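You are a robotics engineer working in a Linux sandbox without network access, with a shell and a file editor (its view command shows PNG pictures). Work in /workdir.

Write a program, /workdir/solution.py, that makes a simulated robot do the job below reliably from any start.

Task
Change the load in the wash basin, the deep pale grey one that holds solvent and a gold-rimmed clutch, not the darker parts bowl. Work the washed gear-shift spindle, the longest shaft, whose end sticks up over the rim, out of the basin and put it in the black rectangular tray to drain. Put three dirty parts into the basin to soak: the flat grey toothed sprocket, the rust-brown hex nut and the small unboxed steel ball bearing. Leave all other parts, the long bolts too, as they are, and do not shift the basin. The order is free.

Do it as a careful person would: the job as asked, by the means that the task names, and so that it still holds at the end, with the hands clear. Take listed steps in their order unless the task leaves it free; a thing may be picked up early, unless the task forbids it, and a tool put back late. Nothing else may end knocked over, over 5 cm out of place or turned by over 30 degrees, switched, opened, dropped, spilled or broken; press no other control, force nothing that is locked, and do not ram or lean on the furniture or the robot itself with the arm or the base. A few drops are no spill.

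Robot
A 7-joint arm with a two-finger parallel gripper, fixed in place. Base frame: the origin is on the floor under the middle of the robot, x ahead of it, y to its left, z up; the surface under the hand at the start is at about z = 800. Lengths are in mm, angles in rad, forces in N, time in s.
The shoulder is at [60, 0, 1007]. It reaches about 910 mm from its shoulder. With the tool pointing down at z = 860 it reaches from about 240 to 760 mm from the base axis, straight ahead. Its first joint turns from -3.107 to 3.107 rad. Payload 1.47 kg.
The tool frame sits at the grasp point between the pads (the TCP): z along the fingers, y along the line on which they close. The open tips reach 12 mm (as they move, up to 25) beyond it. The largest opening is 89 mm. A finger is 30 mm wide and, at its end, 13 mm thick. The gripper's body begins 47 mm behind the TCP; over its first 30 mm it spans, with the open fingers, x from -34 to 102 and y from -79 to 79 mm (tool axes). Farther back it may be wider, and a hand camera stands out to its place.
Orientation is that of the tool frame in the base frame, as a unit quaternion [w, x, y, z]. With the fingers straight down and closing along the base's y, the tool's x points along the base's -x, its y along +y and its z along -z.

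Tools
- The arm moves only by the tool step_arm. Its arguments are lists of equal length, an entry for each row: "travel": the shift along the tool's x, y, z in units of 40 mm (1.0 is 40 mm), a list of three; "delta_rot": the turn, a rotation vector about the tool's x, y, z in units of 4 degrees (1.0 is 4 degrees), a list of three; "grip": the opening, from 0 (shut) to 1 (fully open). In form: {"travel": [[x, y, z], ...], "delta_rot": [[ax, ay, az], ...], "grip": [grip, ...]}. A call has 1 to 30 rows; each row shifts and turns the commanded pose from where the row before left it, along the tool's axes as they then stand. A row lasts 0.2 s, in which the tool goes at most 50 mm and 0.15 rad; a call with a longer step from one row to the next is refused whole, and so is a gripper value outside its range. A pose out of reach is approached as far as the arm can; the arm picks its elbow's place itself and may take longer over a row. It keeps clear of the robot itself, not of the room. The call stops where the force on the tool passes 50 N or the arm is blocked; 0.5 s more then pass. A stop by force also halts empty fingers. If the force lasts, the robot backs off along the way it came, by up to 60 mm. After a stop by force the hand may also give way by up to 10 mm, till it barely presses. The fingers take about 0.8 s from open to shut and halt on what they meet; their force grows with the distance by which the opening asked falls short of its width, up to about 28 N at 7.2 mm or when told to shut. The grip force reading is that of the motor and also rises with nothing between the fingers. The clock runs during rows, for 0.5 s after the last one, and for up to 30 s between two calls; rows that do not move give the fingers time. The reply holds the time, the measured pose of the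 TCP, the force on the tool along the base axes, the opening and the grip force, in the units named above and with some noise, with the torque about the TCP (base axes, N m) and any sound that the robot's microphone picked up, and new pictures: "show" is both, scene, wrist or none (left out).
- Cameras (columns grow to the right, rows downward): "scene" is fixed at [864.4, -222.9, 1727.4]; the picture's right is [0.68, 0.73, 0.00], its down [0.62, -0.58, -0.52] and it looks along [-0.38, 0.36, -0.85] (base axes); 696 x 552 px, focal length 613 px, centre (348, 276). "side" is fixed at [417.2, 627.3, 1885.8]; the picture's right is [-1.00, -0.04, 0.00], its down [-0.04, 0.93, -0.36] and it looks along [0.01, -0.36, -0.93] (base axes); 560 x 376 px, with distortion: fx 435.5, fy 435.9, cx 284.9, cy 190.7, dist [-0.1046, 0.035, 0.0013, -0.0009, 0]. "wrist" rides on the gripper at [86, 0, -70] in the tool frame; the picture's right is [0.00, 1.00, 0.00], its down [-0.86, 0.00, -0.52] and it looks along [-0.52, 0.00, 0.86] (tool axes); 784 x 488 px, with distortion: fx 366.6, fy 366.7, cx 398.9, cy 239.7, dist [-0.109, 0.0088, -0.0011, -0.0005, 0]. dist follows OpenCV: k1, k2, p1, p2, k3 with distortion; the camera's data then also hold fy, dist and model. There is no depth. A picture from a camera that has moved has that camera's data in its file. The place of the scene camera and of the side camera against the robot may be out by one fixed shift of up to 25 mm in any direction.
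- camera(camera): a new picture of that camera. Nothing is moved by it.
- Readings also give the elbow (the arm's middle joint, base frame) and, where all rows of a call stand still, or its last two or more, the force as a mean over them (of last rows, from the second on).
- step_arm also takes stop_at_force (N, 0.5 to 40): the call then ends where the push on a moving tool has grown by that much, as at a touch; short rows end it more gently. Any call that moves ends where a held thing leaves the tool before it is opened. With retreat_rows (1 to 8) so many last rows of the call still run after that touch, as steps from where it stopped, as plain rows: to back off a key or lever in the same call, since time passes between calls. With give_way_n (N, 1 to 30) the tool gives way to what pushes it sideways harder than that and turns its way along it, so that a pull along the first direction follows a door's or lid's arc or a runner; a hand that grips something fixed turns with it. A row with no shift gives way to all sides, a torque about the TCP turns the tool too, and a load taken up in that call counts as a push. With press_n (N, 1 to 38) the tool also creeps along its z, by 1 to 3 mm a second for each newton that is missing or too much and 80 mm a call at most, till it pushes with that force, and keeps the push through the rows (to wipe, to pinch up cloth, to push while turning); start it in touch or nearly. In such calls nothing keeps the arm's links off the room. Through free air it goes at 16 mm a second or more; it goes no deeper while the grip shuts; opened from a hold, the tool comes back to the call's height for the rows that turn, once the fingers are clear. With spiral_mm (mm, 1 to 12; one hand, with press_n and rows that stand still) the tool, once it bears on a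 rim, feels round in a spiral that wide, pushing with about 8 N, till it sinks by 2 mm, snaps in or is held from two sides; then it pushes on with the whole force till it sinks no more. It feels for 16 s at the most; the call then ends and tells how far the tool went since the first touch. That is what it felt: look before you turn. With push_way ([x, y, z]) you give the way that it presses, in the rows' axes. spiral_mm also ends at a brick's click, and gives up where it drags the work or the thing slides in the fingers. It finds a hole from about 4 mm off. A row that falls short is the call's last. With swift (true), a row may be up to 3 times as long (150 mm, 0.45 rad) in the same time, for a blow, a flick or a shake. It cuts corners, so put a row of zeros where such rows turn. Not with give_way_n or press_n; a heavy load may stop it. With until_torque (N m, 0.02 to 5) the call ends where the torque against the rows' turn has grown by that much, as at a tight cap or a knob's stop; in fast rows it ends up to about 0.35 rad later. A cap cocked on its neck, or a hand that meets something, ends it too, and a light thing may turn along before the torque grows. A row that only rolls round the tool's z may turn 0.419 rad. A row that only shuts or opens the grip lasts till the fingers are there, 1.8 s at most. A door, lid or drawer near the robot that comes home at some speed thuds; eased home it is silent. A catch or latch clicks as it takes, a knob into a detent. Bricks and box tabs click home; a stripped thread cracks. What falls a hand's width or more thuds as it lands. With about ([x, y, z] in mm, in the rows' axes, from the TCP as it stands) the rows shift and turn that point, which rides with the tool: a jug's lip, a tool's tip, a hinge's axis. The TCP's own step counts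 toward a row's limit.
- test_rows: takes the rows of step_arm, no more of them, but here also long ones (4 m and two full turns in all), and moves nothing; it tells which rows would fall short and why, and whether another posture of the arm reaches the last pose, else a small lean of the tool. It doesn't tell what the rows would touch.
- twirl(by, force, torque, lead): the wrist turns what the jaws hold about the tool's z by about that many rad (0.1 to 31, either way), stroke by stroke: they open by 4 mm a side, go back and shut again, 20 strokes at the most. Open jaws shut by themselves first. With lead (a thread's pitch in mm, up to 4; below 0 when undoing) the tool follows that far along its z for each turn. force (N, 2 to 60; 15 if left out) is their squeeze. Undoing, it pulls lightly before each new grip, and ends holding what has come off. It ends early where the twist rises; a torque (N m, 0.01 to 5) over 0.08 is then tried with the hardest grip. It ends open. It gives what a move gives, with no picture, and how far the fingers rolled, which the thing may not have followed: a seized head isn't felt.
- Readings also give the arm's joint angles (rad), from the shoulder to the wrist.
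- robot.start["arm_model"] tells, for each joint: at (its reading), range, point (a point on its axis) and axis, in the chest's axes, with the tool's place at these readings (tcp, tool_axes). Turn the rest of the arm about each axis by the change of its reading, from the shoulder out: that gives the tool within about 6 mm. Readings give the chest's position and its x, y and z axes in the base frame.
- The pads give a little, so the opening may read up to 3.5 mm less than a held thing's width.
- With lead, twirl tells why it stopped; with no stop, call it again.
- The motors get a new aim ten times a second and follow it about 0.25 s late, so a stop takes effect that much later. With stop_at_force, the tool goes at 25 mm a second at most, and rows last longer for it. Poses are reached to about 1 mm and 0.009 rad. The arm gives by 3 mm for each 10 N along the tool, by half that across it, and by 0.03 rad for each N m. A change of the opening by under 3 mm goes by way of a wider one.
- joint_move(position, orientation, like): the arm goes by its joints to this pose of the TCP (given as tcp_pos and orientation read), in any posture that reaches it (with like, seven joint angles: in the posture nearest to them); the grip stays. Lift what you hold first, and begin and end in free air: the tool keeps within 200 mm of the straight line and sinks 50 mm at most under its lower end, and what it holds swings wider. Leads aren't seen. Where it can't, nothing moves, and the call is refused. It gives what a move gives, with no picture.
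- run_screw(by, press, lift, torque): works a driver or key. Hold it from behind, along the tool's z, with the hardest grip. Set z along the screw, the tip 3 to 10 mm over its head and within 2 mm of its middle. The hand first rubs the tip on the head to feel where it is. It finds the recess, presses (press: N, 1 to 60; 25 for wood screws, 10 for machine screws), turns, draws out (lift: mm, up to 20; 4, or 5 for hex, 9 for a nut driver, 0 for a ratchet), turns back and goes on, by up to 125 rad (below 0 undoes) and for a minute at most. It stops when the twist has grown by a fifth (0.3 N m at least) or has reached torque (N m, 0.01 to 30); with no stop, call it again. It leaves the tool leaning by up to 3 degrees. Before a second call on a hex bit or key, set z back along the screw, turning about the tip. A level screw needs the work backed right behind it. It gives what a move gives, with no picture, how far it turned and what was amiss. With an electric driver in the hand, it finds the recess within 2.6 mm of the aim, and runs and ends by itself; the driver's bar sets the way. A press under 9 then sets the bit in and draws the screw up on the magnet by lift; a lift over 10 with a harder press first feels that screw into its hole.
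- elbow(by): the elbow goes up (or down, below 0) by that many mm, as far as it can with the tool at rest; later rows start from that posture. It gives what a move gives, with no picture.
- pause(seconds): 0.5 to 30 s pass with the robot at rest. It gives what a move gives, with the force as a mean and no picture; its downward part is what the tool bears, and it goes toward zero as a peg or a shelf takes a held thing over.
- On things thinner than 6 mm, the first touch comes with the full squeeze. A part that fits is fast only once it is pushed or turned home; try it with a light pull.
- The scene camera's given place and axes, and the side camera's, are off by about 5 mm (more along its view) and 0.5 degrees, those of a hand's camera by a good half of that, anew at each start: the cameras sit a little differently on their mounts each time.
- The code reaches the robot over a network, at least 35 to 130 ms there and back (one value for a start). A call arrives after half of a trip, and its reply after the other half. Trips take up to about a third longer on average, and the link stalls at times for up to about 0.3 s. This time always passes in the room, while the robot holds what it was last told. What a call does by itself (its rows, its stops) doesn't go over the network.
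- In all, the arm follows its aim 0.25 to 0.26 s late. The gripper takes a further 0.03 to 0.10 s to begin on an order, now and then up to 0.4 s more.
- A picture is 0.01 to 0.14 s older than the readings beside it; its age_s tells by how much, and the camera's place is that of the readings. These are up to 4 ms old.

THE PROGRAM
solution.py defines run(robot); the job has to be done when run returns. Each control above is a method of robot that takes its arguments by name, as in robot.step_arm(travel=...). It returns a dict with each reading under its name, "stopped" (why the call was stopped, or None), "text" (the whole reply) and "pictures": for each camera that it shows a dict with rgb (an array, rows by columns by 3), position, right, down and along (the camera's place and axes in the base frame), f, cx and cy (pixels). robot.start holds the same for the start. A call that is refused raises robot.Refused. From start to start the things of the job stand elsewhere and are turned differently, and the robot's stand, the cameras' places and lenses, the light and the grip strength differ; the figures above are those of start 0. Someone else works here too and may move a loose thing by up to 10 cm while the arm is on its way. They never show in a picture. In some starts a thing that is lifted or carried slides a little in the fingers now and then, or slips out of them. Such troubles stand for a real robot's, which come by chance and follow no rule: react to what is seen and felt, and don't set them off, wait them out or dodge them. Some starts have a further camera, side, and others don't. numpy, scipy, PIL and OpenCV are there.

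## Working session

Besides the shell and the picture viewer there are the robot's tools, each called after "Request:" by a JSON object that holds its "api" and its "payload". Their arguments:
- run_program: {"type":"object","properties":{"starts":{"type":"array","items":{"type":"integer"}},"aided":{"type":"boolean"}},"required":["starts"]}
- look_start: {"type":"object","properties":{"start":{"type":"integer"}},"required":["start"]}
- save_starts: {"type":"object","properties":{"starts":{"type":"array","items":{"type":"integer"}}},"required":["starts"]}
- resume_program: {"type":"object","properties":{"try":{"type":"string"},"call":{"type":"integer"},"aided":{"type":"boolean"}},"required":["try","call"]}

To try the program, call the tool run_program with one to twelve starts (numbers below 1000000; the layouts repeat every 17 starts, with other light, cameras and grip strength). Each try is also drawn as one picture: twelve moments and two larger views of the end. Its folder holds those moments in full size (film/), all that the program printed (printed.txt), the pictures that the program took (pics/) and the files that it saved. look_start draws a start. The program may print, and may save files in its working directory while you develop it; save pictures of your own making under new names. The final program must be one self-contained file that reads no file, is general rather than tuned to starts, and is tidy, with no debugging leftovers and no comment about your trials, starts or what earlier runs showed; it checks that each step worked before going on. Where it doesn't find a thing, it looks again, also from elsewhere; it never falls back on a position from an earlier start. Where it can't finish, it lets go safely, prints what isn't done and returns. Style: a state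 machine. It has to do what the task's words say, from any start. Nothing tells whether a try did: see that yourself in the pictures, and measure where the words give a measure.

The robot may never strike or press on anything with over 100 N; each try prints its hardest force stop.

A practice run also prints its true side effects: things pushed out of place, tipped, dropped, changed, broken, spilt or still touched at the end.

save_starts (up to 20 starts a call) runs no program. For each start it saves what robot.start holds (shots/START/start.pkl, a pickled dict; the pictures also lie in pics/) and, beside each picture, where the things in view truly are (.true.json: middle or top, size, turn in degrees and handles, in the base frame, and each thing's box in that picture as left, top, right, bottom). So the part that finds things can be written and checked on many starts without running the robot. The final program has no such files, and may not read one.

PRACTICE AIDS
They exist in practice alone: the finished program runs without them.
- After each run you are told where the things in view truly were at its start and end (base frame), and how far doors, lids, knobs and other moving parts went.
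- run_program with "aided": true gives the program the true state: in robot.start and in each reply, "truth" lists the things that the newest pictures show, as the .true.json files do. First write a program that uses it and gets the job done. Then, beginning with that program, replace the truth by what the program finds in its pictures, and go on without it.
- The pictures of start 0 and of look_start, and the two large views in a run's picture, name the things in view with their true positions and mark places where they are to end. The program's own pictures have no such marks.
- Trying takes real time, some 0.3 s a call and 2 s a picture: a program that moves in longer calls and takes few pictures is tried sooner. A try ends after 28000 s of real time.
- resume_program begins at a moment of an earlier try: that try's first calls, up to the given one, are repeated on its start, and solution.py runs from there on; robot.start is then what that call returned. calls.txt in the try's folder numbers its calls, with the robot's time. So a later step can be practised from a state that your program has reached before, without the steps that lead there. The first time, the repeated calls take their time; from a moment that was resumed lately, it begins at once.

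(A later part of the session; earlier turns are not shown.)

```bash
cd /workdir; cat dev/src/g_job.py; cat dev/an1.py
```

```text
# ---------------------------------------------------------------- the job

SPINDLE = "spindle"
ATTEMPTS = 6
BASIN_EYES = ((-45, 85, 300), (-60, -10, 310), (-10, -90, 300))
TRAY_EYES = ((-60, 70, 360), (60, 0, 360), (-60, -70, 360))
PART_EYES = ((70, 50, 230), (70, -50, 230))


class State(Enum):
    SURVEY = auto()
    FIND_TRAY = auto()
    FIND_BASIN = auto()
    CHOOSE = auto()
    FIND_SPINDLE = auto()
    GRASP_SPINDLE = auto()
    LIFT_SPINDLE = auto()
    LAY_SPINDLE = auto()
    CHECK_SPINDLE = auto()
    SEARCH_SPINDLE = auto()
    FIND_PART = auto()
    GRASP_PART = auto()
    CARRY_PART = auto()
    RELEASE_PART = auto()
    CHECK_PART = auto()
    SEARCH_PART = auto()
    RECOVER = auto()
    GIVE_UP = auto()
    FINISH = auto()
    END = auto()


class Job:
    """The state machine. Each state is the method of its name, which returns the next state."""

    def __init__(self, robot):
        self.arm = Arm(robot)
        self.bench = Bench(np.add(robot.start["chest position"], robot.start["arm_model"]["point"][1]))
        self.waiting, self.done = [SPINDLE, *PARTS], []
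        self.visits = Counter()
        self.overviews, self.leads = [], {}
        self.basins = self.trays = self.basin_views = self.tray_views = None
        self.spindle = self.held = self.top = self.near = self.things = None
        self.failed_grips = []
        self.pick = self.path = self.berth = None

    def run(self):
        state = State.SURVEY
        while state is not State.END:
            self.visits[state] += 1
            if self.visits[state] > ATTEMPTS and state is not State.GIVE_UP:
                state = State.GIVE_UP
            try:
                state = getattr(self, state.name.lower())()
            except Slipped:
                state = self.after_slip()
            except (Hindered, self.arm.robot.Refused):
                state = State.END if state is State.FINISH else State.RECOVER
        for item in (SPINDLE, *PARTS):
            if item not in self.done:
                print("Not done: the spindle is not in the tray." if item is SPINDLE
                      else f"Not done: the {item.name} is not in the basin.")

    @property
    def item(self):
        return self.waiting[0]

    # ------------------------------------------------------------ shared moves

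    def go(self, pose, load=np.zeros((0, 3)), pace=35.0):
        """Up, across and down to a pose."""
        body = np.vstack([hand_shape(self.arm.opening), load])
        self.arm.follow(self.bench.crossing(self.arm.pose, pose, body) + [pose], pace)

    def go_to_look(self, pose):
        self.arm.asked_opening = FULL_OPENING
        self.go(pose)
        if abs(self.arm.reading["joint angles"][2]) > 0.4:
            self.arm.unwind(pose, self.bench.outward(pose[0]))
        self.arm.trim(pose)

    def look_from(self, pose):
        self.go_to_look(pose)
        return self.arm.look()

    def look_round(self, target, eyes):
        """Poses round a target, each with its view."""
        poses = [self.bench.vantage(target, *eye) for eye in eyes]
        return [(pose, self.look_from(pose)) for pose in poses]

    def changes_near(self, place, count):
        """The survey's nearest views taken anew, one by one, showing only what has changed."""
        nearest = sorted(self.overviews, key=lambda seen: np.linalg.norm((seen[1].eye - place)[:2]))
        return (self.look_from(pose).where_changed(earlier) for pose, earlier in nearest[:count])

    def tray_clutter(self, views):
        chart = self.bench.chart(self.bench.tray.origin, 200)
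        return Clutter(chart, clutter(chart, views))

    def back_off(self, opening):
        """Lets go, and draws the fingers back and up."""
        self.arm.open(opening)
        self.arm.shift(20 * UP - 40 * self.arm.pose[1][:, 2], 10)

    def put_back(self):
        """Sets what is held down where it was picked up."""
        place, axes = self.pick
        if np.linalg.norm((self.arm.pose[0] - place)[:2]) > 40:
            self.go((place + 70 * UP, axes), self.held.bones() if self.item is SPINDLE else np.zeros((0, 3)), 20)
        self.arm.follow([self.pick], 4, guard=4)
        self.back_off(min(self.arm.opening + 12, FULL_OPENING))

    # ------------------------------------------------------------ getting to know the bench

    def survey(self):
        """Looks over the whole bench, from other places each time."""
        turn = (0, 14, -14)[(self.visits[State.SURVEY] - 1) % 3]
        poses = [self.bench.vantage(self.bench.shoulder * [1, 1, 0] + radius * heading(compass + turn) + BENCH * UP,
                                    ahead, 0, above)
                 for radius, ahead, above, compasses in ((380, 20, 430, (-40, 0, 40)), (750, -65, 480, (28, 0, -28)))
                 for compass in compasses]
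        if not self.overviews:
            self.arm.unwind(poses[0], self.bench.outward(poses[0][0]))
        shots = []
        for pose in poses:
            self.go_to_look(pose)
            shots.append(self.arm.shot())
        self.arm.camera_offset = camera_offset(shots)
        views = [wrist_view(*shot, FULL_OPENING, self.arm.camera_offset) for shot in shots]
        self.overviews = list(zip(poses, views))
        self.basins, self.trays = basin_candidates(views)[:3], tray_candidates(views)
        for part in PARTS:
            self.leads[part] = part_leads(part, views)
        return State.FIND_TRAY

    def find_tray(self):
        for guess in self.trays:
            self.tray_views = self.look_round(guess.origin, TRAY_EYES)
            self.bench.tray, score = guess.refit([view for _, view in self.tray_views], 4)
            if score > 0.3:
                return State.FIND_BASIN
        return State.SURVEY

    def find_basin(self):
        for guess in self.basins:
            self.basin_views = self.look_round(guess.origin, BASIN_EYES)
            views = [view for _, view in self.basin_views]
            self.bench.basin, score = guess.refit(views)
            self.bench.clutch = find_clutch(views, self.bench.basin) if score > 0.2 else None
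            if self.bench.clutch:
                return State.CHOOSE
        return State.SURVEY

    def choose(self):
        """Takes up the next thing on the list."""
        self.visits.clear()
        self.failed_grips, self.near = [], None
        if not self.waiting:
            return State.FINISH
        return State.FIND_SPINDLE if self.item is SPINDLE else State.FIND_PART

    def tick_off(self):
        self.done.append(self.waiting.pop(0))
        return State.CHOOSE

    # ------------------------------------------------------------ the spindle

    def find_spindle(self):
        bench = self.bench
        if self.near is None:
            views, near = [view for _, view in self.basin_views], bench.basin.origin
        else:
            views, near = [view for _, view in self.look_round(self.near, BASIN_EYES)], self.near
        self.near = near * [1, 1, 0] + BENCH * UP
        spindle = find_spindle([view.without(*bench.tray.walls()) for view in views], near, 130)
        if spindle is None:
            return State.SEARCH_SPINDLE
        self.spindle = spindle
        if bench.tray.holds(spindle.bones()):
            return self.tick_off()
        chart = bench.chart(spindle.point(Spindle.COLLAR), 120)
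        self.things = Clutter(chart, clutter(chart, views) & (spindle.gap(chart.places) > 8))
        return State.GRASP_SPINDLE

    def grasp_spindle(self):
        arm, bench, spindle = self.arm, self.bench, self.spindle
        place, axes, room = bench.spindle_grasp(spindle, 30, self.things)
        if room < 1:
            return State.FIND_SPINDLE
        self.pick = place, axes
        self.held = Spindle((spindle.origin - place) @ axes, axes.T @ spindle.axes)
        self.path, _ = bench.way_up(place, axes, 17, self.held.bones(), Spindle.RADIUS + 1)
        self.berth = bench.tray_berth(self.held, 34, self.tray_clutter([view for _, view in self.tray_views]))
        before = place - 70 * axes[:, 2], axes
        arm.asked_opening = 30
        self.go(before)
        arm.trim(before)
        if spindle_scores([arm.look()], spindle.origin[None], spindle.axes[None, :, 0], 3.0)[0] < 0.05:
            return State.FIND_SPINDLE
        if not arm.follow([self.pick], 4, guard=4):
            arm.trim(self.pick)
            arm.shut()
            if 9 < arm.opening < 21:
                return State.LIFT_SPINDLE
            arm.open(30)
        arm.follow([before], 10)
        return State.FIND_SPINDLE

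    def lift_spindle(self):
        """Works the spindle out between the clutch and the wall, giving way to what it meets."""
        arm, path = self.arm, self.path
        for _ in range(4):
            if not arm.follow(path, 4, guard=6):
                return State.LAY_SPINDLE
            place = arm.pose[0]
            aside = 3 * unit(np.multiply(arm.reading["wrist_force"], [1, 1, 0]))
            arm.shift(aside - 2 * UP, 2)
            path = [(goal + aside, axes) for goal, axes in path if goal[2] > place[2]] or path[-1:]
        self.put_back()
        return State.FIND_SPINDLE

    def lay_spindle(self):
        arm, (place, axes) = self.arm, self.berth
        bones = self.held.bones()
        sagging = bones @ turned([0, 25 * np.sign(self.held.axes[0, 0]), 0]).T
        arm.follow(self.bench.crossing(arm.pose, self.berth, np.vstack([bones, sagging])), 20)
        if not self.bench.tray.shown_by(arm.look()):
            self.put_back()
            return State.SURVEY
        if not arm.follow([(place + 12 * UP, axes)], 5, guard=6):
            arm.follow([(place - 25 * UP, axes)], 2.5, guard=2)
        self.back_off(34)
        return State.CHECK_SPINDLE

    def check_spindle(self):
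        tray = self.bench.tray
        views = [self.look_from(pose).where_changed(earlier) for pose, earlier in self.tray_views]
        spindle = find_spindle(views, tray.origin, 220)
        if spindle is None:
            return State.SEARCH_SPINDLE
        if not tray.holds(spindle.bones()):
            self.near = spindle.point(Spindle.LENGTH / 2)
            return State.FIND_SPINDLE
        self.basin_views = [(pose, self.look_from(pose)) for pose, _ in self.basin_views]
        return self.tick_off()

    def search_spindle(self):
        spindle = find_spindle(list(self.changes_near(self.near, 4)), self.near, 350)
        if spindle is not None:
            self.near = spindle.point(Spindle.LENGTH / 2)
        return State.FIND_SPINDLE

    # ------------------------------------------------------------ the dirty parts

    def find_part(self):
        """Looks closely at each place where the part may lie."""
        part, bench, leads = self.item, self.bench, self.leads[self.item]
        while leads:
            lead = leads.pop(0)
            if bench.basin.radius_of(lead) < Basin.RIM:
                continue
            near = lead * [1, 1, 0] + (bench.support(lead) + part.thickness) * UP
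            views = [view for _, view in self.look_round(near, PART_EYES)]
            score, top = locate_part(part, views, near, 35)
            if score > part.convincing:
                self.top = self.near = top
                self.leads[part] = [top]
                chart = bench.chart(top, 75)
                beside = np.linalg.norm((chart.places - top)[..., :2], axis=-1) > part.width / 2 + 4
                self.things = Clutter(chart, clutter(chart, views) & beside)
                return State.GRASP_PART
        return State.SEARCH_PART

    def grasp_part(self):
        arm, bench, part, top = self.arm, self.bench, self.item, self.top
        foot = top * [1, 1, 0] + max(bench.support(top), top[2] - part.thickness - 8) * UP
        opening, place, axes = bench.part_grasp(part, foot, self.things, self.failed_grips)
        floor = Chart(bench.basin.origin + 10 * UP, 100, 1.0)
        taken = basin_floor(floor, [view for _, view in self.basin_views])
        self.path = bench.soaking_path(part, floor, taken, part.width + 6)
        before = place - 70 * axes[:, 2], axes
        arm.asked_opening = opening
        self.go(before)
        arm.trim(before)
        score, seen = sightings(part, arm.look(), top, 25, 0.5)[0]
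        if score < 0.6 * part.convincing or np.linalg.norm(seen - top) > 4:
            return State.FIND_PART
        if not arm.follow([(place - 7 * axes[:, 2], axes)], 5, guard=3):
            arm.follow([(place + 5 * axes[:, 2], axes)], 1.5, guard=2.5)
        if arm.pose[0][2] - place[2] + foot[2] < top[2] - 3:
            self.pick = arm.pose[0] - (tip_reach(part.width - 3) - tip_reach(opening) + 0.8) * axes[:, 2], axes
            arm.follow([self.pick], 5)
            arm.trim(self.pick)
            arm.shut()
            if part.width - 5 < arm.opening < part.width + 3:
                return State.CARRY_PART
            arm.open(opening)
        self.failed_grips.append(axes[:, 1])
        arm.follow([before], 15)
        return State.FIND_PART

    def carry_part(self):
        self.arm.shift(20 * UP, 5)
        self.go(self.path[0], pace=25)
        if self.bench.basin.shown_by(self.arm.look()):
            return State.RELEASE_PART
        self.put_back()
        return State.SURVEY

    def release_part(self):
        arm = self.arm
        arm.trim(self.path[0])
        if arm.follow(self.path[1:], 5, guard=3):
            arm.shift(3 * UP, 3)
        place = arm.pose[0]
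        arm.open(self.item.width + 6)
        arm.follow([pose for pose in self.path[::-1] if pose[0][2] > place[2] + 2] or self.path[:1], 10)
        self.near = place
        return State.CHECK_PART

    def check_part(self):
        """Whether something of the part's size is new inside the basin."""
        earlier = self.basin_views
        self.basin_views = [(pose, self.look_from(pose)) for pose, _ in earlier]
        chart = Chart(self.bench.basin.origin + 20 * UP, 100, 1.0)
        inside = self.bench.basin.radius_of(chart.places) < 100
        area = max((now.read(np.float32(now.change_since(then)), chart.places) * inside).sum()
                   for (_, now), (_, then) in zip(self.basin_views, earlier))
        log('area', area)
        return self.tick_off() if area > 0.12 * self.item.width ** 2 else State.SEARCH_PART

    def search_part(self):
        """Looks for the part wherever the bench has changed; if it was never seen, surveys anew."""
        if self.near is None:
            return State.SURVEY
        self.leads[self.item] = part_leads(self.item, list(self.changes_near(self.near, 4)))
        return State.FIND_PART if self.leads[self.item] else State.CHECK_PART

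    # ------------------------------------------------------------ setbacks and the end

    def after_slip(self):
        self.near = self.arm.pose[0]
        if self.item is SPINDLE:
            return State.SEARCH_SPINDLE
        return State.CHECK_PART if self.bench.basin.radius_of(self.near) < 200 else State.SEARCH_PART

    def recover(self):
        """Gets the hand free and empty after a hindered move."""
        if self.arm.holding:
            self.put_back()
        else:
            self.arm.shift(-20 * self.arm.pose[1][:, 2], 5, guard=10)
        if self.bench.clutch is None:
            return State.SURVEY
        return State.FIND_SPINDLE if self.item is SPINDLE else State.FIND_PART

    def give_up(self):
        if self.bench.clutch is None:
            return State.FINISH
        self.waiting.pop(0)
        return State.CHOOSE

    def finish(self):
        self.go_to_look(self.bench.vantage(self.bench.shoulder * [1, 1, 0] + [400, 0, BENCH], 0, 0, 430))
        return State.END


def run(robot):
    Job(robot).run()
from lib import *
from geo2 import *
from scipy.optimize import fsolve
def spose(t):
    H=(t['foot_top_z'][1]-t['foot_top_z'][0])/2; cz=np.cos(np.radians(t['tilt']))
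    f=lambda e:115*abs(np.sin(e))+24.5*np.sqrt(max(0,np.cos(e)**2-cz**2))+9*abs(cz)-H
    es=np.linspace(0,1.4,1400); e=es[np.argmin([abs(f(x)) for x in es])]
    y=np.radians(t['yaw']); u=np.array([np.cos(y)*np.cos(e),np.sin(y)*np.cos(e),np.sin(e)]); n=np.cross(Z,u); n/=np.linalg.norm(n); up=np.cross(u,n)
    ro=np.arcsin(np.clip(-cz/np.cos(e),-1,1)); d=-up*np.cos(ro)-n*np.sin(ro)
    return np.array(t['centre'])-15.5*d,u,d
def pose(l):
    w,x,y,z=l['orientation']; return np.array(l['tcp_pos']),Rot.from_quat([x,y,z,w]).as_matrix()
if __name__=='__main__':
  for f in sorted(glob.glob(f'../runs/{sys.argv[1]}*/*.pkl')):
    r,l=pickle.load(open(f,'rb')); p,R=pose(l); T={t['name']:t for t in r['truth']}; n=f.split('/')[-1]
    if 9<=int(n[:2])<=18 and 'gear-shift spindle' in T:
        c,u,d=spose(T['gear-shift spindle']); ut=R.T@u
        print(n,'collar',R.T@(c+53*u-p),'u',ut,'pitch %.1f'%np.degrees(np.arcsin(ut[2])),'d',R.T@d,'elev %.1f'%np.degrees(np.arcsin(u[2])),l['opening'],l['wrist_force'],l['ft_torque'])
    if 'inbasin' in n:
        b=np.array(T['wash basin']['centre'])-[0,0,46]; H=hand(l['opening']); P=p-b+H@R.T
        print(n,[(round(float(g(P).min()),1),H[g(P).argmin()]) for g in (basin,clutch,small)],l['wrist_force'],R.T@l['wrist_force'],R.T@l['ft_torque'], T.get('clutch pack'))
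```

```bash
cd /workdir; cat runs/006_start0/log.txt | cut -c1-260; ls runs/006_start0 | head -80
```

```text
SURVEY 0.0 spindle
      . 1 jm 3.5 [322.8, -221.1, 1134.3] F [-0.3, 1.0, -0.1] op 88.8 j3 -0.016 
         [-0.674, -0.726, -0.016, 2.293, -0.016, 1.222, 0.016]
      . 2 step7 5.5 [323.8, -221.6, 1134.3] F [0.2, 0.4, 0.4] op 88.8 j3 -0.017  mean force: [0.24, 0.2, -0.3]
      . 3 step2 6.5 [323.0, -220.8, 1134.5] F [0.1, -0.6, 0.8] op 88.8 j3 -0.016 
      pic 0
        TRUE gear-shift spindle [842.0, 205.0, 847.0] 50.0 114
        TRUE drain tray [492.0, 350.0, 833.0] 180.0 4
        TRUE front sprocket [451.0, 304.0, 812.0] -178.0 4
        TRUE wash basin [804.0, 206.0, 846.0] 90.0 0
        TRUE rusty nut [444.0, 220.0, 814.0] -178.0 4
        TRUE worn ball bearing [252.0, 98.0, 804.0] -90.0 0
      . 5 step11 9.4 [404.3, 1.4, 1135.5] F [0.3, -0.4, 0.1] op 88.8 j3 0.195  mean force: [0.05, 0.14, -0.16]
      . 6 step2 10.4 [402.9, -0.3, 1134.4] F [0.9, 0.6, 0.1] op 88.8 j3 0.192 
      pic 1
      . 8 step11 13.4 [322.1, 222.9, 1136.9] F [-0.1, -0.3, 0.3] op 88.8 j3 0.382  mean force: [-0.39, 0.53, -0.18]
      . 9 step2 14.4 [323.9, 221.0, 1134.3] F [-0.2, -1.2, 0.3] op 88.8 j3 0.377 
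      pic 2
      . 11 step15 18.1 [628.3, 300.7, 1174.9] F [-0.3, 0.4, -0.8] op 88.8 j3 0.681  mean force: [0.45, 0.43, 0.1]
      . 12 jm 19.7 [630.9, 303.8, 1176.4] F [0.0, 0.1, 0.0] op 88.8 j3 0.012 
         [0.478, 0.208, 0.012, 1.391, -0.005, 1.012, 0.005]
      . 13 step2 20.7 [630.8, 303.9, 1175.9] F [0.2, 0.0, 0.2] op 88.8 j3 0.016 
      pic 3
      . 15 step15 24.4 [705.3, 3.0, 1177.1] F [0.1, -0.8, 0.4] op 88.8 j3 -0.19  mean force: [0.11, -0.33, 0.0]
      . 16 step2 25.4 [707.6, -0.7, 1175.2] F [-0.4, -0.2, 0.1] op 88.8 j3 -0.194 
      pic 4
      . 18 step15 29.2 [635.0, -306.0, 1177.7] F [-0.6, -0.3, 0.1] op 88.8 j3 -0.4  mean force: [-0.24, -0.3, -0.23]
      . 19 step2 30.2 [630.1, -303.4, 1175.9] F [-0.6, 0.4, 1.0] op 88.8 j3 -0.398 
      pic 5
    camera_offset [0.2] [-0.35 -0.5  -3.49] 
    part_leads [5.0] [array([449.85, 303.2 , 813.  ]), array([784.89, 228.35, 813.  ]), array([489.89, 568.35, 813.  ]), array([ 218.69, -161.95,  813.  ])] 
    part_leads [4.9] [array([443.75, 223.36, 813.  ]), array([ 766.03, -456.44,  813.  ]), array([ 337.03, -608.44,  813.  ]), array([ 295.69, -622.95,  813.  ])] 
    part_leads [6.9] [array([253.75,  97.36, 813.  ]), array([451.89, 304.35, 813.  ]), array([551.7 ,  80.27, 813.  ]), array([343.85, 335.2 , 813.  ])] 
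FIND_TRAY 30.2 spindle
      . 21 step27 57.9 [375.7, 345.8, 1057.0] F [-0.3, -0.3, -0.1] op 88.8 j3 0.239  mean force: [0.04, -0.42, 0.03]
      . 22 step2 58.9 [375.0, 345.1, 1059.1] F [0.5, -0.5, -0.3] op 88.8 j3 0.237 
      pic 6
      . 24 step7 61.1 [488.0, 349.0, 1078.1] F [-0.8, 0.3, 0.3] op 88.8 j3 0.152  mean force: [0.36, -0.31, -0.02]
      . 25 step2 62.1 [486.9, 345.8, 1077.0] F [0.1, 0.5, -0.6] op 88.8 j3 0.152 
      pic 7
      . 27 step7 64.2 [464.5, 235.3, 1060.2] F [0.5, 1.1, -0.3] op 88.8 j3 0.003  mean force: [-0.45, -0.49, 0.0]
      . 28 step2 65.2 [462.9, 237.2, 1059.1] F [0.3, 0.2, -0.1] op 88.8 j3 0.009 
      pic 8
    refit [2.0] [493. 351. 805.] [491.74 349.32 809.46] [-0.08  0.    1.  ] 0.67
FIND_BASIN 65.2 spindle
      . 30 step11 70.2 [697.8, 266.2, 995.1] F [0.2, 0.4, -0.9] op 88.8 j3 -0.01  mean force: [0.31, 0.1, -0.18]
      . 31 step2 71.2 [701.9, 265.0, 994.9] F [0.5, 0.1, -0.5] op 88.8 j3 -0.003 
      pic 9
      . 33 step7 73.3 [714.9, 169.5, 1006.4] F [-0.3, 0.1, -0.3] op 88.8 j3 0.03  mean force: [-0.06, -0.21, 0.18]
      . 34 step2 74.3 [716.9, 171.3, 1003.1] F [-0.1, -0.6, -0.9] op 88.8 j3 0.028 
      pic 10
      . 36 step7 76.5 [770.8, 102.7, 999.1] F [-0.3, -0.1, -0.7] op 88.8 j3 0.042  mean force: [0.12, -0.17, -0.07]
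      . 37 step2 77.4 [770.0, 102.9, 1001.2] F [0.0, 0.4, -1.3] op 88.8 j3 0.033 
      pic 11
    refit [1.2] [802.5 205.  800. ] [802.79 205.26 800.  ] 0.56
    find_clutch [0.7] Clutch(centre=array([771.21, 240.12, 859.42]), axis=array([-0.41,  0.39,  0.82])) 
CHOOSE 77.4 spindle
FIND_SPINDLE 77.4 spindle
    find_spindle [5.3] Spindle(origin=array([764.59, 126.16, 810.52]), axes=array([[ 0.59,  0.62,  0.51],       [ 0.69, -0.72,  0.08],       [ 0.42,  0.31, -0.85]])) 0.5080722784899397
GRASP_SPINDLE 77.4 spindle
    spindle_grasp [8.5] [858.72 243.49 893.72] [ 0.53  0.12 -0.84] 8.067825211877286
    tray_berth [1.7] [478.35 417.16 850.94] [ 0.55  0.37 -0.75] (array([ 19.2 ,  22.25, 114.58, -37.79]), 2.5807645273112416)
      . 39 step11 102.2 [822.5, 232.8, 953.4] F [0.1, -1.1, -0.1] op 30.1 j3 0.061  mean force: [-0.14, 0.14, 0.12]
      . 40 step2 103.2 [821.7, 235.6, 951.4] F [-0.5, 0.5, -0.9] op 30.1 j3 0.065 
      pic 12
      . 42 step19g4 107.8 [858.8, 245.1, 893.5] F [0.4, 1.1, -0.4] op 30.1 j3 0.061 
      . 43 step2 108.8 [858.7, 243.5, 893.5] F [-0.1, -0.4, 0.2] op 30.1 j3 0.061 
      . 44 step1 110.2 [858.1, 242.5, 894.2] F [1.1, -1.2, 1.2] op 16.7 j3 0.063  mean force: [0.24, -0.23, 0.49]
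LIFT_SPINDLE 110.2 spindle
      . 45 step29g6 116.6 [843.5, 244.4, 982.0] F [-0.4, -0.6, -3.2] op 16.7 j3 -0.038 
LAY_SPINDLE 116.6 spindle
      . 46 step27 122.6 [476.3, 416.6, 988.0] F [0.6, 0.4, -1.8] op 15.9 j3 0.183 
      pic 13
        TRUE gear-shift spindle [518.0, 378.0, 963.0] 115.0 141
tray shown 0.41624275
      . 48 step27g6 128.9 [478.4, 416.5, 862.8] F [0.0, 0.4, -3.3] op 15.9 j3 -0.148 
      . 49 step16g2 131.0 [478.6, 418.2, 850.3] F [0.0, 0.1, -1.4] op 15.9 j3 -0.124 stopped in row 8: the force on the tool changed by as much as was aske
      . 50 step1 132.2 [478.0, 417.6, 850.4] F [-0.7, 0.2, 0.5] op 33.5 j3 -0.122  mean force: [-0.1, 0.25, -0.56]
      . 51 step7 134.2 [457.5, 401.3, 898.6] F [-0.5, 0.3, 0.4] op 33.5 j3 -0.136 
CHECK_SPINDLE 134.2 spindle
      . 52 step16 138.0 [375.2, 348.0, 1061.4] F [0.0, -0.5, 0.4] op 88.8 j3 0.054  mean force: [-0.34, 0.05, 0.31]
      . 53 step2 139.0 [375.2, 345.2, 1059.3] F [0.0, 0.1, -0.7] op 88.8 j3 0.056 
      pic 14
        TRUE gear-shift spindle [525.0, 381.0, 819.0] 113.0 174
      . 55 step7 141.5 [485.7, 343.9, 1077.8] F [0.1, 0.2, -0.1] op 88.8 j3 -0.084  mean force: [0.3, -0.2, 0.2]
      . 56 step2 142.5 [487.9, 347.8, 1076.5] F [0.5, 0.2, -0.9] op 88.8 j3 -0.082 
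      pic 15
      . 58 step7 145.1 [462.6, 234.5, 1059.1] F [-0.2, 0.0, 0.4] op 88.8 j3 -0.209  mean force: [-0.17, -0.44, 0.12]
      . 59 step2 146.1 [464.0, 237.4, 1060.3] F [0.0, 0.2, -0.6] op 88.8 j3 -0.22 
      pic 16
    find_spindle [4.0] Spindle(origin=array([553.69, 269.83, 806.92]), axes=array([[-0.38,  0.06,  0.92],       [ 0.92, -0.05,  0.38],       [ 0.07,  1.  , -0.03]])) 0.5294280779633911
      . 61 step11 153.5 [700.8, 266.1, 995.2] F [-0.7, -0.9, -0.4] op 88.8 j3 -0.258  mean force: [0.37, 0.24, 0.04]
      . 62 step2 154.5 [701.1, 265.5, 995.0] F [0.4, 0.7, 0.5] op 88.8 j3 -0.265 
      pic 17
      . 64 step7 156.6 [715.6, 171.3, 1004.0] F [-0.5, 0.0, 1.1] op 88.8 j3 -0.216  mean force: [-0.05, -0.16, 0.22]
      . 65 step2 157.6 [716.9, 171.4, 1004.1] F [0.7, -0.4, 0.9] op 88.8 j3 -0.216 
      pic 18
      . 67 step7 159.8 [769.9, 102.2, 1000.9] F [-0.2, -0.3, 0.1] op 88.8 j3 -0.243  mean force: [0.06, 0.08, 0.12]
      . 68 step2 160.8 [770.7, 103.0, 1000.1] F [0.8, 0.5, -0.5] op 88.8 j3 -0.241 
      pic 19
CHOOSE 160.8 sprocket
FIND_PART 160.8 sprocket
      . 70 step18 165.1 [415.1, 340.4, 961.9] F [-0.1, -0.6, -0.5] op 88.8 j3 -0.028  mean force: [-0.51, -0.24, 0.11]
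      . 71 step2 166.2 [413.5, 337.6, 966.0] F [0.7, -0.2, -0.4] op 88.8 j3 -0.03 
      pic 20
      . 73 step7 168.3 [472.3, 257.5, 964.3] F [-0.1, -0.4, -1.2] op 88.8 j3 -0.127  mean force: [0.04, -0.16, -0.23]
      . 74 step2 169.3 [473.3, 260.2, 964.2] F [-0.5, 0.4, -0.2] op 88.8 j3 -0.126 
      pic 21
    locate_part [0.3] (np.float32(0.6746538), array([449.29, 303.26, 815.83])) 
GRASP_PART 169.3 sprocket
    part_grasp [0.7] 74.0 [448.51 303.85 825.97] [ 0.03 -0.03 -1.  ] [ 0.93 -0.38  0.04]
    soaking_path [7.6] (array([ -6.09, -60.27,  28.25]), array([ 1.14, -8.71, 56.96]), 12.2, np.float64(6.0), [12.2, 13.9, 26.4, 27.1, 25.4, 25.3])
      . 76 step15 181.9 [448.4, 306.8, 899.0] F [-0.6, -0.5, -0.6] op 74.1 j3 -0.077 
      . 77 step2 182.9 [445.5, 305.8, 895.7] F [0.4, 0.7, -0.5] op 74.1 j3 -0.075 
      pic 22
      . 79 step14g3 186.5 [448.1, 303.7, 831.7] F [0.6, 0.8, -0.4] op 74.1 j3 -0.157 
      . 80 step9g2.5 188.2 [448.6, 303.6, 828.0] F [-0.1, -1.0, 1.3] op 74.1 j3 -0.155 stopped in row 6: the force on the tool changed by as much as was aske
      . 81 step2 189.2 [448.3, 303.8, 832.2] F [-0.3, 0.3, 0.7] op 74.1 j3 -0.157 
      . 82 step2 190.2 [448.4, 303.7, 833.1] F [0.4, -0.2, 0.3] op 74.1 j3 -0.157 
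      . 83 step1 191.6 [450.0, 304.4, 840.3] F [0.1, 0.0, 3.8] op 0.0 j3 -0.155 stopped in row 1: the held thing left the tool; the commanded pose is  mean force: [-0.82, 0.16, 4.37]
      . 84 step1 193.0 [449.1, 304.0, 838.3] F [-0.6, -0.3, -1.0] op 74.6 j3 -0.157  mean force: [-0.03, 0.35, 1.59]
      . 85 step5 194.6 [446.7, 307.7, 896.8] F [0.1, 0.7, 0.1] op 74.6 j3 -0.15 
FIND_PART 194.6 sprocket
      . 86 step15 198.2 [411.9, 335.7, 963.8] F [1.0, -0.3, -0.5] op 88.8 j3 -0.059  mean force: [0.08, -0.06, 0.25]
      . 87 step2 199.3 [411.3, 337.9, 964.9] F [0.5, -0.1, 1.2] op 88.8 j3 -0.056 
      pic 23
        TRUE front sprocket [435.0, 263.0, 811.0] -177.0 4
      . 89 step7 201.4 [474.3, 258.1, 963.3] F [0.4, 0.1, 0.4] op 88.8 j3 -0.155  mean force: [0.14, -0.04, 0.07]
      . 90 step2 202.4 [473.7, 259.1, 964.3] F [0.8, -0.4, -0.4] op 88.8 j3 -0.154 
      pic 24
    locate_part [0.3] (np.float32(0.17594177), array([444.42, 288.69, 814.29])) 
SEARCH_PART 202.4 sprocket
      . 92 step11 205.7 [323.7, 218.2, 1137.8] F [0.7, -1.0, 0.0] op 88.8 j3 -0.047  mean force: [-0.48, 0.08, 0.29]
      . 93 step2 206.7 [323.7, 221.7, 1134.5] F [0.3, -0.6, -0.2] op 88.8 j3 -0.042 
      pic 25
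      . 95 step15 210.6 [630.5, 307.2, 1173.3] F [0.7, -0.1, 0.0] op 88.8 j3 -0.138  mean force: [0.39, 0.26, 0.25]
      . 96 step2 211.7 [630.7, 304.3, 1176.6] F [0.2, -0.1, -0.1] op 88.8 j3 -0.138 
      pic 26
      . 98 step16 216.1 [405.7, -1.3, 1134.4] F [0.5, -0.5, -0.5] op 88.8 j3 -0.229  mean force: [-0.15, -0.12, 0.03]
      . 99 step2 217.1 [404.3, 0.4, 1134.6] F [-0.3, 1.0, -0.8] op 88.8 j3 -0.216 
      pic 27
      . 101 step15 221.2 [706.7, -0.4, 1176.9] F [-0.6, -0.5, -0.5] op 88.8 j3 -0.419  mean force: [0.87, 0.04, 0.39]
      . 102 jm 222.7 [706.6, -0.4, 1176.5] F [0.5, 0.3, 0.4] op 88.8 j3 -0.017 
         [0.014, 0.206, -0.017, 1.395, 0.005, 1.009, -0.005]
      . 103 step2 223.8 [707.3, 0.7, 1175.3] F [-0.2, -0.3, 0.4] op 88.8 j3 -0.017 
      pic 28
    part_leads [3.7] [array([432.86, 262.8 , 813.  ]), array([549.11, 275.65, 813.  ]), array([512.11, 410.65, 813.  ]), array([834.11, 151.65, 813.  ])] 
FIND_PART 223.8 sprocket
      . 105 step19 232.4 [398.0, 299.8, 962.8] F [0.1, 0.0, 0.3] op 88.8 j3 0.314  mean force: [-0.32, 0.14, -0.08]
      . 106 step2 233.4 [397.9, 299.7, 963.8] F [-0.7, 0.3, -0.1] op 88.8 j3 0.314 
      pic 29
      . 108 step7 235.6 [455.5, 214.6, 963.0] F [1.1, -0.2, -1.0] op 88.8 j3 0.178  mean force: [0.25, -0.33, 0.31]
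      . 109 step2 236.6 [454.5, 218.5, 962.7] F [0.4, 0.6, 0.2] op 88.8 j3 0.182 
      pic 30
    locate_part [0.3] (np.float32(0.6652556), array([433.86, 262.74, 816.1 ])) 
GRASP_PART 236.6 sprocket
    part_grasp [0.7] 74.0 [433.11 263.29 824.85] [ 0.03 -0.03 -1.  ] [-0.46  0.89 -0.04]
    soaking_path [7.6] (array([ -6.09, -60.27,  28.25]), array([ 1.14, -8.71, 56.96]), 12.2, np.float64(6.0), [12.2, 13.9, 26.4, 27.1, 25.4, 25.3])
      . 111 step15 249.1 [431.1, 264.0, 895.9] F [0.1, 1.0, -0.1] op 73.8 j3 0.232 
      . 112 step2 250.1 [431.4, 266.0, 894.2] F [-0.1, 0.2, -1.0] op 73.8 j3 0.234 
      pic 31
      . 114 step14g3 253.7 [431.6, 264.9, 832.3] F [0.1, -0.4, -0.2] op 73.8 j3 0.229 
      . 115 step10g2.5 255.2 [433.3, 265.0, 827.5] F [-0.5, 0.1, 0.1] op 73.8 j3 0.227 stopped in row 5: the force on the tool changed by as much as was aske
      . 116 step2 256.3 [432.5, 265.0, 831.4] F [0.1, -0.4, 0.5] op 73.8 j3 0.229 
      . 117 step2 257.3 [433.8, 265.0, 832.8] F [0.3, -0.1, 0.1] op 73.8 j3 0.227 
      . 118 step1 259.1 [435.5, 266.8, 839.0] F [-2.0, -0.5, 10.2] op 0.1 j3 0.23  mean force: [-0.31, 0.25, 7.53]
      . 119 step1 260.9 [435.4, 266.7, 839.2] F [-0.2, 0.1, -1.1] op 73.2 j3 0.23  mean force: [-0.26, 0.14, 0.32]
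      . 120 step5 262.5 [427.4, 264.1, 889.4] F [0.4, 0.3, 0.0] op 73.2 j3 0.243 
FIND_PART 262.5 sprocket
      . 121 step16 266.3 [400.3, 299.8, 962.9] F [0.0, 0.3, -0.3] op 88.6 j3 0.323  mean force: [-0.1, -0.07, -0.03]
      . 122 step2 267.3 [397.9, 299.9, 963.9] F [-0.1, 1.1, 1.0] op 88.6 j3 0.321 
      pic 32
        TRUE front sprocket [411.0, 252.0, 810.0] -180.0 4
        TRUE rusty nut [467.0, 239.0, 816.0] 178.0 4
      . 124 step7 269.4 [456.3, 216.4, 961.6] F [0.3, 0.1, 0.6] op 88.6 j3 0.185  mean force: [-0.03, -0.08, -0.06]
      . 125 step2 270.5 [455.5, 217.3, 963.7] F [0.2, -0.7, 0.5] op 88.6 j3 0.187 
      pic 33
    locate_part [0.3] (np.float32(0.74386215), array([409.32, 252.83, 814.17])) 
GRASP_PART 270.5 sprocket
    part_grasp [0.5] 74.0 [408.6  253.39 822.45] [ 0.03 -0.03 -1.  ] [0.99 0.1  0.03]
    soaking_path [5.3] (array([ -6.09, -60.27,  28.25]), array([ 1.14, -8.71, 56.96]), 12.2, np.float64(6.0), [12.2, 13.9, 26.4, 27.1, 25.4, 25.3])
      . 127 step11 279.7 [406.8, 257.7, 894.1] F [-0.4, 0.0, 0.3] op 73.6 j3 0.319 
      . 128 step2 280.7 [407.0, 254.2, 892.1] F [-1.0, -0.1, -0.2] op 73.6 j3 0.316 
      pic 34
      . 130 step14g3 284.2 [408.0, 252.9, 827.9] F [0.6, 0.3, -0.6] op 73.6 j3 0.311 
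      . 131 step8g2.5 285.6 [407.3, 252.8, 825.1] F [-0.2, 0.0, -0.3] op 73.6 j3 0.311 stopped in row 4: the force on the tool changed by as much as was aske
      . 132 step2 286.6 [407.5, 253.1, 829.2] F [-0.9, -0.9, 0.4] op 73.6 j3 0.311 
      . 133 step2 287.6 [407.1, 252.3, 830.5] F [-0.1, -0.1, 0.1] op 73.6 j3 0.311 
      . 134 step1 289.3 [407.1, 252.4, 830.6] F [0.2, -0.2, 0.2] op 59.2 j3 0.311  mean force: [0.14, -0.18, 0.32]
CARRY_PART 289.3 sprocket
      . 135 step6 291.1 [407.4, 253.0, 850.7] F [0.1, 0.0, -1.7] op 59.2 j3 0.314 
      . 136 step24 296.5 [783.2, 138.6, 962.8] F [0.6, 0.5, -1.0] op 59.2 j3 0.251  mean force: [0.19, -0.35, -0.92]
      pic 35
        TRUE gear-shift spindle [526.0, 381.0, 817.0] 112.0 171
        TRUE front sprocket [788.0, 142.0, 943.0] -112.0 10
        TRUE rusty nut [468.0, 240.0, 821.0] 178.0 2
basin shown 0.36162072
RELEASE_PART 296.5 sprocket
      . 138 step2 297.7 [781.6, 138.0, 961.0] F [0.1, -0.2, -1.8] op 59.2 j3 0.253 
      . 139 step28g3 303.9 [793.3, 145.0, 849.8] F [0.3, 0.2, -1.0] op 59.2 j3 0.239 
      . 140 step1 304.9 [793.3, 145.0, 849.9] F [-0.5, -0.6, -0.6] op 66.1 j3 0.239  mean force: [-0.08, -0.04, -0.24]
      . 141 step17 308.9 [781.5, 138.6, 962.3] F [0.2, -0.4, -0.2] op 66.1 j3 0.246 
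CHECK_PART 308.9 sprocket
      . 142 step15 312.7 [699.3, 264.3, 995.6] F [-1.5, -0.3, 0.6] op 89.0 j3 0.087  mean force: [-0.09, 0.28, 0.22]
      . 143 step2 313.7 [701.7, 265.7, 995.9] F [-0.2, -1.2, -0.1] op 89.0 j3 0.08 
      pic 36
        TRUE front sprocket [791.0, 155.0, 815.0] -116.0 13
      . 145 step7 315.8 [718.6, 169.3, 1002.6] F [-0.3, -0.3, 0.2] op 89.0 j3 0.126  mean force: [-0.16, -0.54, 0.37]
      . 146 step2 316.8 [716.1, 171.9, 1004.3] F [-0.4, 0.9, -0.1] op 89.0 j3 0.119 
      pic 37
      . 148 step7 318.9 [769.3, 102.8, 1001.3] F [-0.6, -0.6, 0.2] op 89.0 j3 0.12  mean force: [-0.03, -0.33, -0.2]
      . 149 step2 319.9 [770.8, 102.9, 1000.5] F [0.3, 0.4, 0.5] op 89.0 j3 0.12 
      pic 38
area 3233.668
CHOOSE 319.9 hex nut
FIND_PART 319.9 hex nut
      . 151 step16 324.9 [411.0, 264.3, 970.2] F [0.3, -0.1, -0.2] op 89.0 j3 0.298  mean force: [-0.83, 0.17, -0.03]
      . 152 step2 325.9 [410.9, 262.4, 969.1] F [-0.2, 0.7, -0.5] op 89.0 j3 0.3 
      pic 39
      . 154 step7 328.0 [463.8, 176.3, 968.5] F [0.3, -0.1, 0.2] op 89.0 j3 0.162  mean force: [-0.1, -0.33, -0.12]
      . 155 step2 329.0 [462.3, 176.3, 969.7] F [0.4, 0.0, 1.2] op 89.0 j3 0.162 
      pic 40
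    locate_part [0.2] (np.float32(1.0228741), array([466.58, 239.68, 824.48])) 
GRASP_PART 329.0 hex nut
    part_grasp [0.4] 37.0 [465.72 240.35 833.37] [ 0.03 -0.03 -1.  ] [-0.01  1.   -0.03]
    soaking_path [3.9] (array([-59.11, -46.07,  36.35]), array([ 4.08, -0.9 , 23.66]), 5.5, np.float64(5.1), [5.5, 7.2, 8.6, 9.6, 8.6, 9.6])
      . 157 step15 337.9 [461.5, 241.3, 904.0] F [0.2, -0.3, -0.1] op 36.7 j3 0.22 
      . 158 step2 338.9 [464.0, 242.0, 903.2] F [-0.8, 0.3, -0.8] op 36.7 j3 0.22 
      pic 41
      . 160 step14g3 342.5 [465.2, 239.5, 840.8] F [0.3, -0.2, -0.4] op 36.7 j3 0.209 
      . 161 step10g2.5 344.4 [466.5, 239.5, 835.4] F [-0.3, 0.3, 1.2] op 37.3 j3 0.209 stopped in row 7: the force on the tool changed by as much as was aske
      . 162 step2 345.4 [465.8, 238.9, 836.9] F [1.2, 0.1, 1.5] op 37.3 j3 0.209 
      . 163 step2 346.4 [466.4, 240.5, 837.4] F [1.0, -0.6, 0.6] op 37.3 j3 0.211 
      . 164 step1 347.6 [466.3, 240.7, 837.7] F [-0.2, 0.7, 1.0] op 22.6 j3 0.211  mean force: [0.27, -0.3, 1.08]
CARRY_PART 347.6 hex nut
      . 165 step6 349.4 [466.9, 240.7, 856.3] F [-0.5, 0.0, -0.1] op 22.6 j3 0.216 
      . 166 step19 353.8 [743.3, 158.0, 950.2] F [0.3, 0.6, -0.6] op 22.3 j3 0.04  mean force: [0.04, -0.2, 0.0]
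      pic 42
        TRUE rusty nut [743.0, 159.0, 929.0] 127.0 4
basin shown 0.35856086
RELEASE_PART 353.8 hex nut
      . 168 step2 355.0 [740.4, 154.9, 949.7] F [-0.1, 0.4, -0.1] op 22.3 j3 0.037 
      . 169 step22g3 360.0 [742.8, 157.2, 860.7] F [0.8, 0.4, 0.7] op 22.3 j3 0.047 
      . 170 step1 361.0 [743.5, 156.8, 861.0] F [2.7, 0.1, 1.2] op 28.6 j3 0.047  mean force: [2.1, -0.09, 0.64]
      . 171 step13 364.2 [741.5, 156.2, 948.5] F [-0.2, 0.0, -0.3] op 29.0 j3 0.044 
CHECK_PART 364.2 hex nut
      . 172 step11 367.6 [700.6, 263.9, 996.9] F [0.3, 0.0, -0.1] op 88.8 j3 -0.066  mean force: [-0.22, -0.02, -0.14]
      . 173 step2 368.6 [701.6, 266.5, 995.1] F [-0.2, 0.0, -0.1] op 88.8 j3 -0.068 
      pic 43
        TRUE rusty nut [744.0, 158.0, 810.0] 124.0 0
      . 175 step7 370.7 [716.9, 170.2, 1002.4] F [-0.5, -0.7, -0.3] op 88.8 j3 -0.035  mean force: [0.09, -0.01, 0.3]
      . 176 step2 371.7 [715.9, 171.9, 1004.8] F [0.6, -0.5, -0.2] op 88.8 j3 -0.026 
      pic 44
      . 178 step7 373.8 [769.3, 103.7, 1002.2] F [-0.3, -0.2, 0.8] op 88.8 j3 -0.028  mean force: [0.19, -0.19, -0.37]
      . 179 step2 374.8 [769.0, 102.6, 999.4] F [-0.1, -0.5, 0.9] op 88.8 j3 -0.023 
      pic 45
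area 609.5508
CHOOSE 374.8 ball bearing
FIND_PART 374.8 ball bearing
      . 181 step21 380.4 [225.6, 140.0, 960.1] F [0.9, -0.6, 0.6] op 88.8 j3 0.127  mean force: [-0.55, -0.32, -0.13]
      . 182 step2 381.4 [223.8, 137.7, 961.4] F [-0.3, 0.2, 0.1] op 88.8 j3 0.124 
      pic 46
      . 184 step7 383.6 [268.6, 48.9, 960.0] F [0.9, 0.4, -0.4] op 88.8 j3 -0.141  mean force: [0.33, -0.37, -0.18]
      . 185 step2 384.6 [268.5, 48.9, 959.9] F [-0.1, -0.4, -0.5] op 88.8 j3 -0.145 
      pic 47
    locate_part [0.3] (np.float32(0.8366494), array([250.87,  97.92, 808.  ])) 
GRASP_PART 384.6 ball bearing
    part_grasp [0.4] 46.0 [250.87  97.92 823.19] [ 0.  0. -1.] [0.54 0.84 0.  ]
    soaking_path [4.3] (array([53.01, 19.46, 36.17]), array([ 22.38, -21.31, -31.44]), 12.4, np.float64(6.6), [12.4, 13.1, 16.5, 16.5, 17.3, 17.3])
      . 187 step11 393.0 [250.6, 98.4, 894.8] F [0.6, 0.1, 0.6] op 46.3 j3 -0.155 
      . 188 step2 394.0 [251.1, 97.5, 893.5] F [-0.2, 0.1, 0.2] op 46.3 j3 -0.168 
      pic 48
      . 190 step14g3 397.6 [251.8, 94.7, 829.6] F [0.1, 0.2, -1.3] op 46.3 j3 -0.202 
      . 191 step9g2.5 399.3 [251.7, 97.9, 823.4] F [0.5, 0.4, 0.6] op 46.3 j3 -0.188 stopped in row 6: the force on the tool changed by as much as was aske
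      . 192 step2 400.4 [251.6, 98.0, 825.6] F [0.9, 0.4, -0.5] op 46.3 j3 -0.194 
      . 193 step1 401.6 [251.6, 97.8, 825.6] F [0.3, 0.2, 0.2] op 31.0 j3 -0.192  mean force: [-0.07, -0.12, -0.21]
CARRY_PART 401.6 ball bearing
      . 194 step6 403.4 [252.0, 98.3, 845.5] F [-0.8, 0.3, -0.5] op 31.0 j3 -0.182 
      . 195 step30 410.1 [802.5, 208.2, 946.7] F [0.0, 0.6, 0.0] op 31.0 j3 -0.225 
      . 196 step4 411.5 [848.8, 211.2, 945.9] F [0.3, -0.3, 0.0] op 31.0 j3 -0.213 
      pic 49
        TRUE worn ball bearing [857.0, 219.0, 928.0] -168.0 33
basin shown 0.36605936
RELEASE_PART 411.5 ball bearing
      . 198 step2 412.7 [846.4, 210.9, 945.4] F [0.0, 0.9, 0.0] op 31.0 j3 -0.216 
      . 199 step23g3 417.9 [845.8, 214.9, 857.7] F [0.2, 0.2, 0.1] op 31.0 j3 -0.183 
      . 200 step1 419.0 [845.9, 214.8, 857.8] F [0.4, 0.0, 0.9] op 37.4 j3 -0.183  mean force: [0.03, 0.11, 0.07]
      . 201 step14 422.4 [846.8, 210.2, 945.7] F [1.1, -0.2, 0.3] op 37.4 j3 -0.188 
CHECK_PART 422.4 ball bearing
      . 202 step11 425.2 [701.2, 266.4, 992.9] F [-0.4, 0.0, -0.1] op 89.1 j3 -0.438  mean force: [-0.37, 0.12, 0.45]
      . 203 jm 427.1 [700.7, 265.5, 995.3] F [-0.4, 0.6, -0.3] op 89.1 j3 0.585 
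         [-0.082, 0.464, 0.585, 1.63, -0.553, 0.621, 0.49]
      . 204 step2 428.2 [701.8, 264.8, 996.0] F [-0.1, -0.6, 0.7] op 89.1 j3 0.586 
      pic 50
        TRUE worn ball bearing [854.0, 226.0, 808.0] -159.0 0
      . 206 step7 430.3 [715.6, 169.9, 1000.8] F [-1.3, -0.4, 0.1] op 89.1 j3 0.632  mean force: [-0.03, -0.12, 0.24]
      . 207 jm 432.4 [716.5, 171.2, 1004.5] F [0.2, -0.5, 0.4] op 89.1 j3 -0.55 
         [0.745, 0.37, -0.55, 1.754, 0.393, 0.499, -0.276]
      . 208 step2 433.4 [715.8, 170.4, 1003.2] F [-0.2, 0.2, 0.4] op 89.1 j3 -0.548 
      pic 51
      . 210 step7 435.6 [770.0, 101.3, 999.2] F [-0.3, 0.0, 0.0] op 89.1 j3 -0.545  mean force: [0.06, 0.14, -0.06]
      . 211 jm 437.0 [770.5, 102.7, 1000.8] F [-0.1, 0.5, -0.1] op 89.1 j3 0.072 
         [0.077, 0.546, 0.072, 1.354, 0.028, 0.813, -0.152]
      . 212 step2 438.0 [770.2, 103.1, 999.3] F [-0.4, -0.2, 0.8] op 89.1 j3 0.07 
      pic 52
area 1338.9473
CHOOSE 438.0 
FINISH 438.0 
      . 214 step15 442.5 [406.0, -0.4, 1131.9] F [0.0, -0.1, 0.7] op 89.1 j3 0.017  mean force: [-0.59, -0.22, -0.59]
      . 215 step2 443.5 [409.0, 0.0, 1131.8] F [-0.2, -0.1, 0.0] op 89.1 j3 0.014 
000_wrist.pkl
001_wrist.pkl
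002_wrist.pkl
003_wrist.pkl
004_wrist.pkl
005_wrist.pkl
006_wrist.pkl
007_wrist.pkl
008_wrist.pkl
009_wrist.pkl
010_wrist.pkl
011_wrist.pkl
012_wrist.pkl
013_wrist.pkl
014_wrist.pkl
015_wrist.pkl
016_wrist.pkl
017_wrist.pkl
018_wrist.pkl
019_wrist.pkl
020_wrist.pkl
021_wrist.pkl
022_wrist.pkl
023_wrist.pkl
024_wrist.pkl
025_wrist.pkl
026_wrist.pkl
027_wrist.pkl
028_wrist.pkl
029_wrist.pkl
030_wrist.pkl
031_wrist.pkl
032_wrist.pkl
033_wrist.pkl
034_wrist.pkl
035_wrist.pkl
036_wrist.pkl
037_wrist.pkl
038_wrist.pkl
039_wrist.pkl
040_wrist.pkl
041_wrist.pkl
042_wrist.pkl
043_wrist.pkl
044_wrist.pkl
045_wrist.pkl
046_wrist.pkl
047_wrist.pkl
048_wrist.pkl
049_wrist.pkl
050_wrist.pkl
051_wrist.pkl
052_wrist.pkl
calls.txt
film.png
log.txt
printed.txt
solution.py
```

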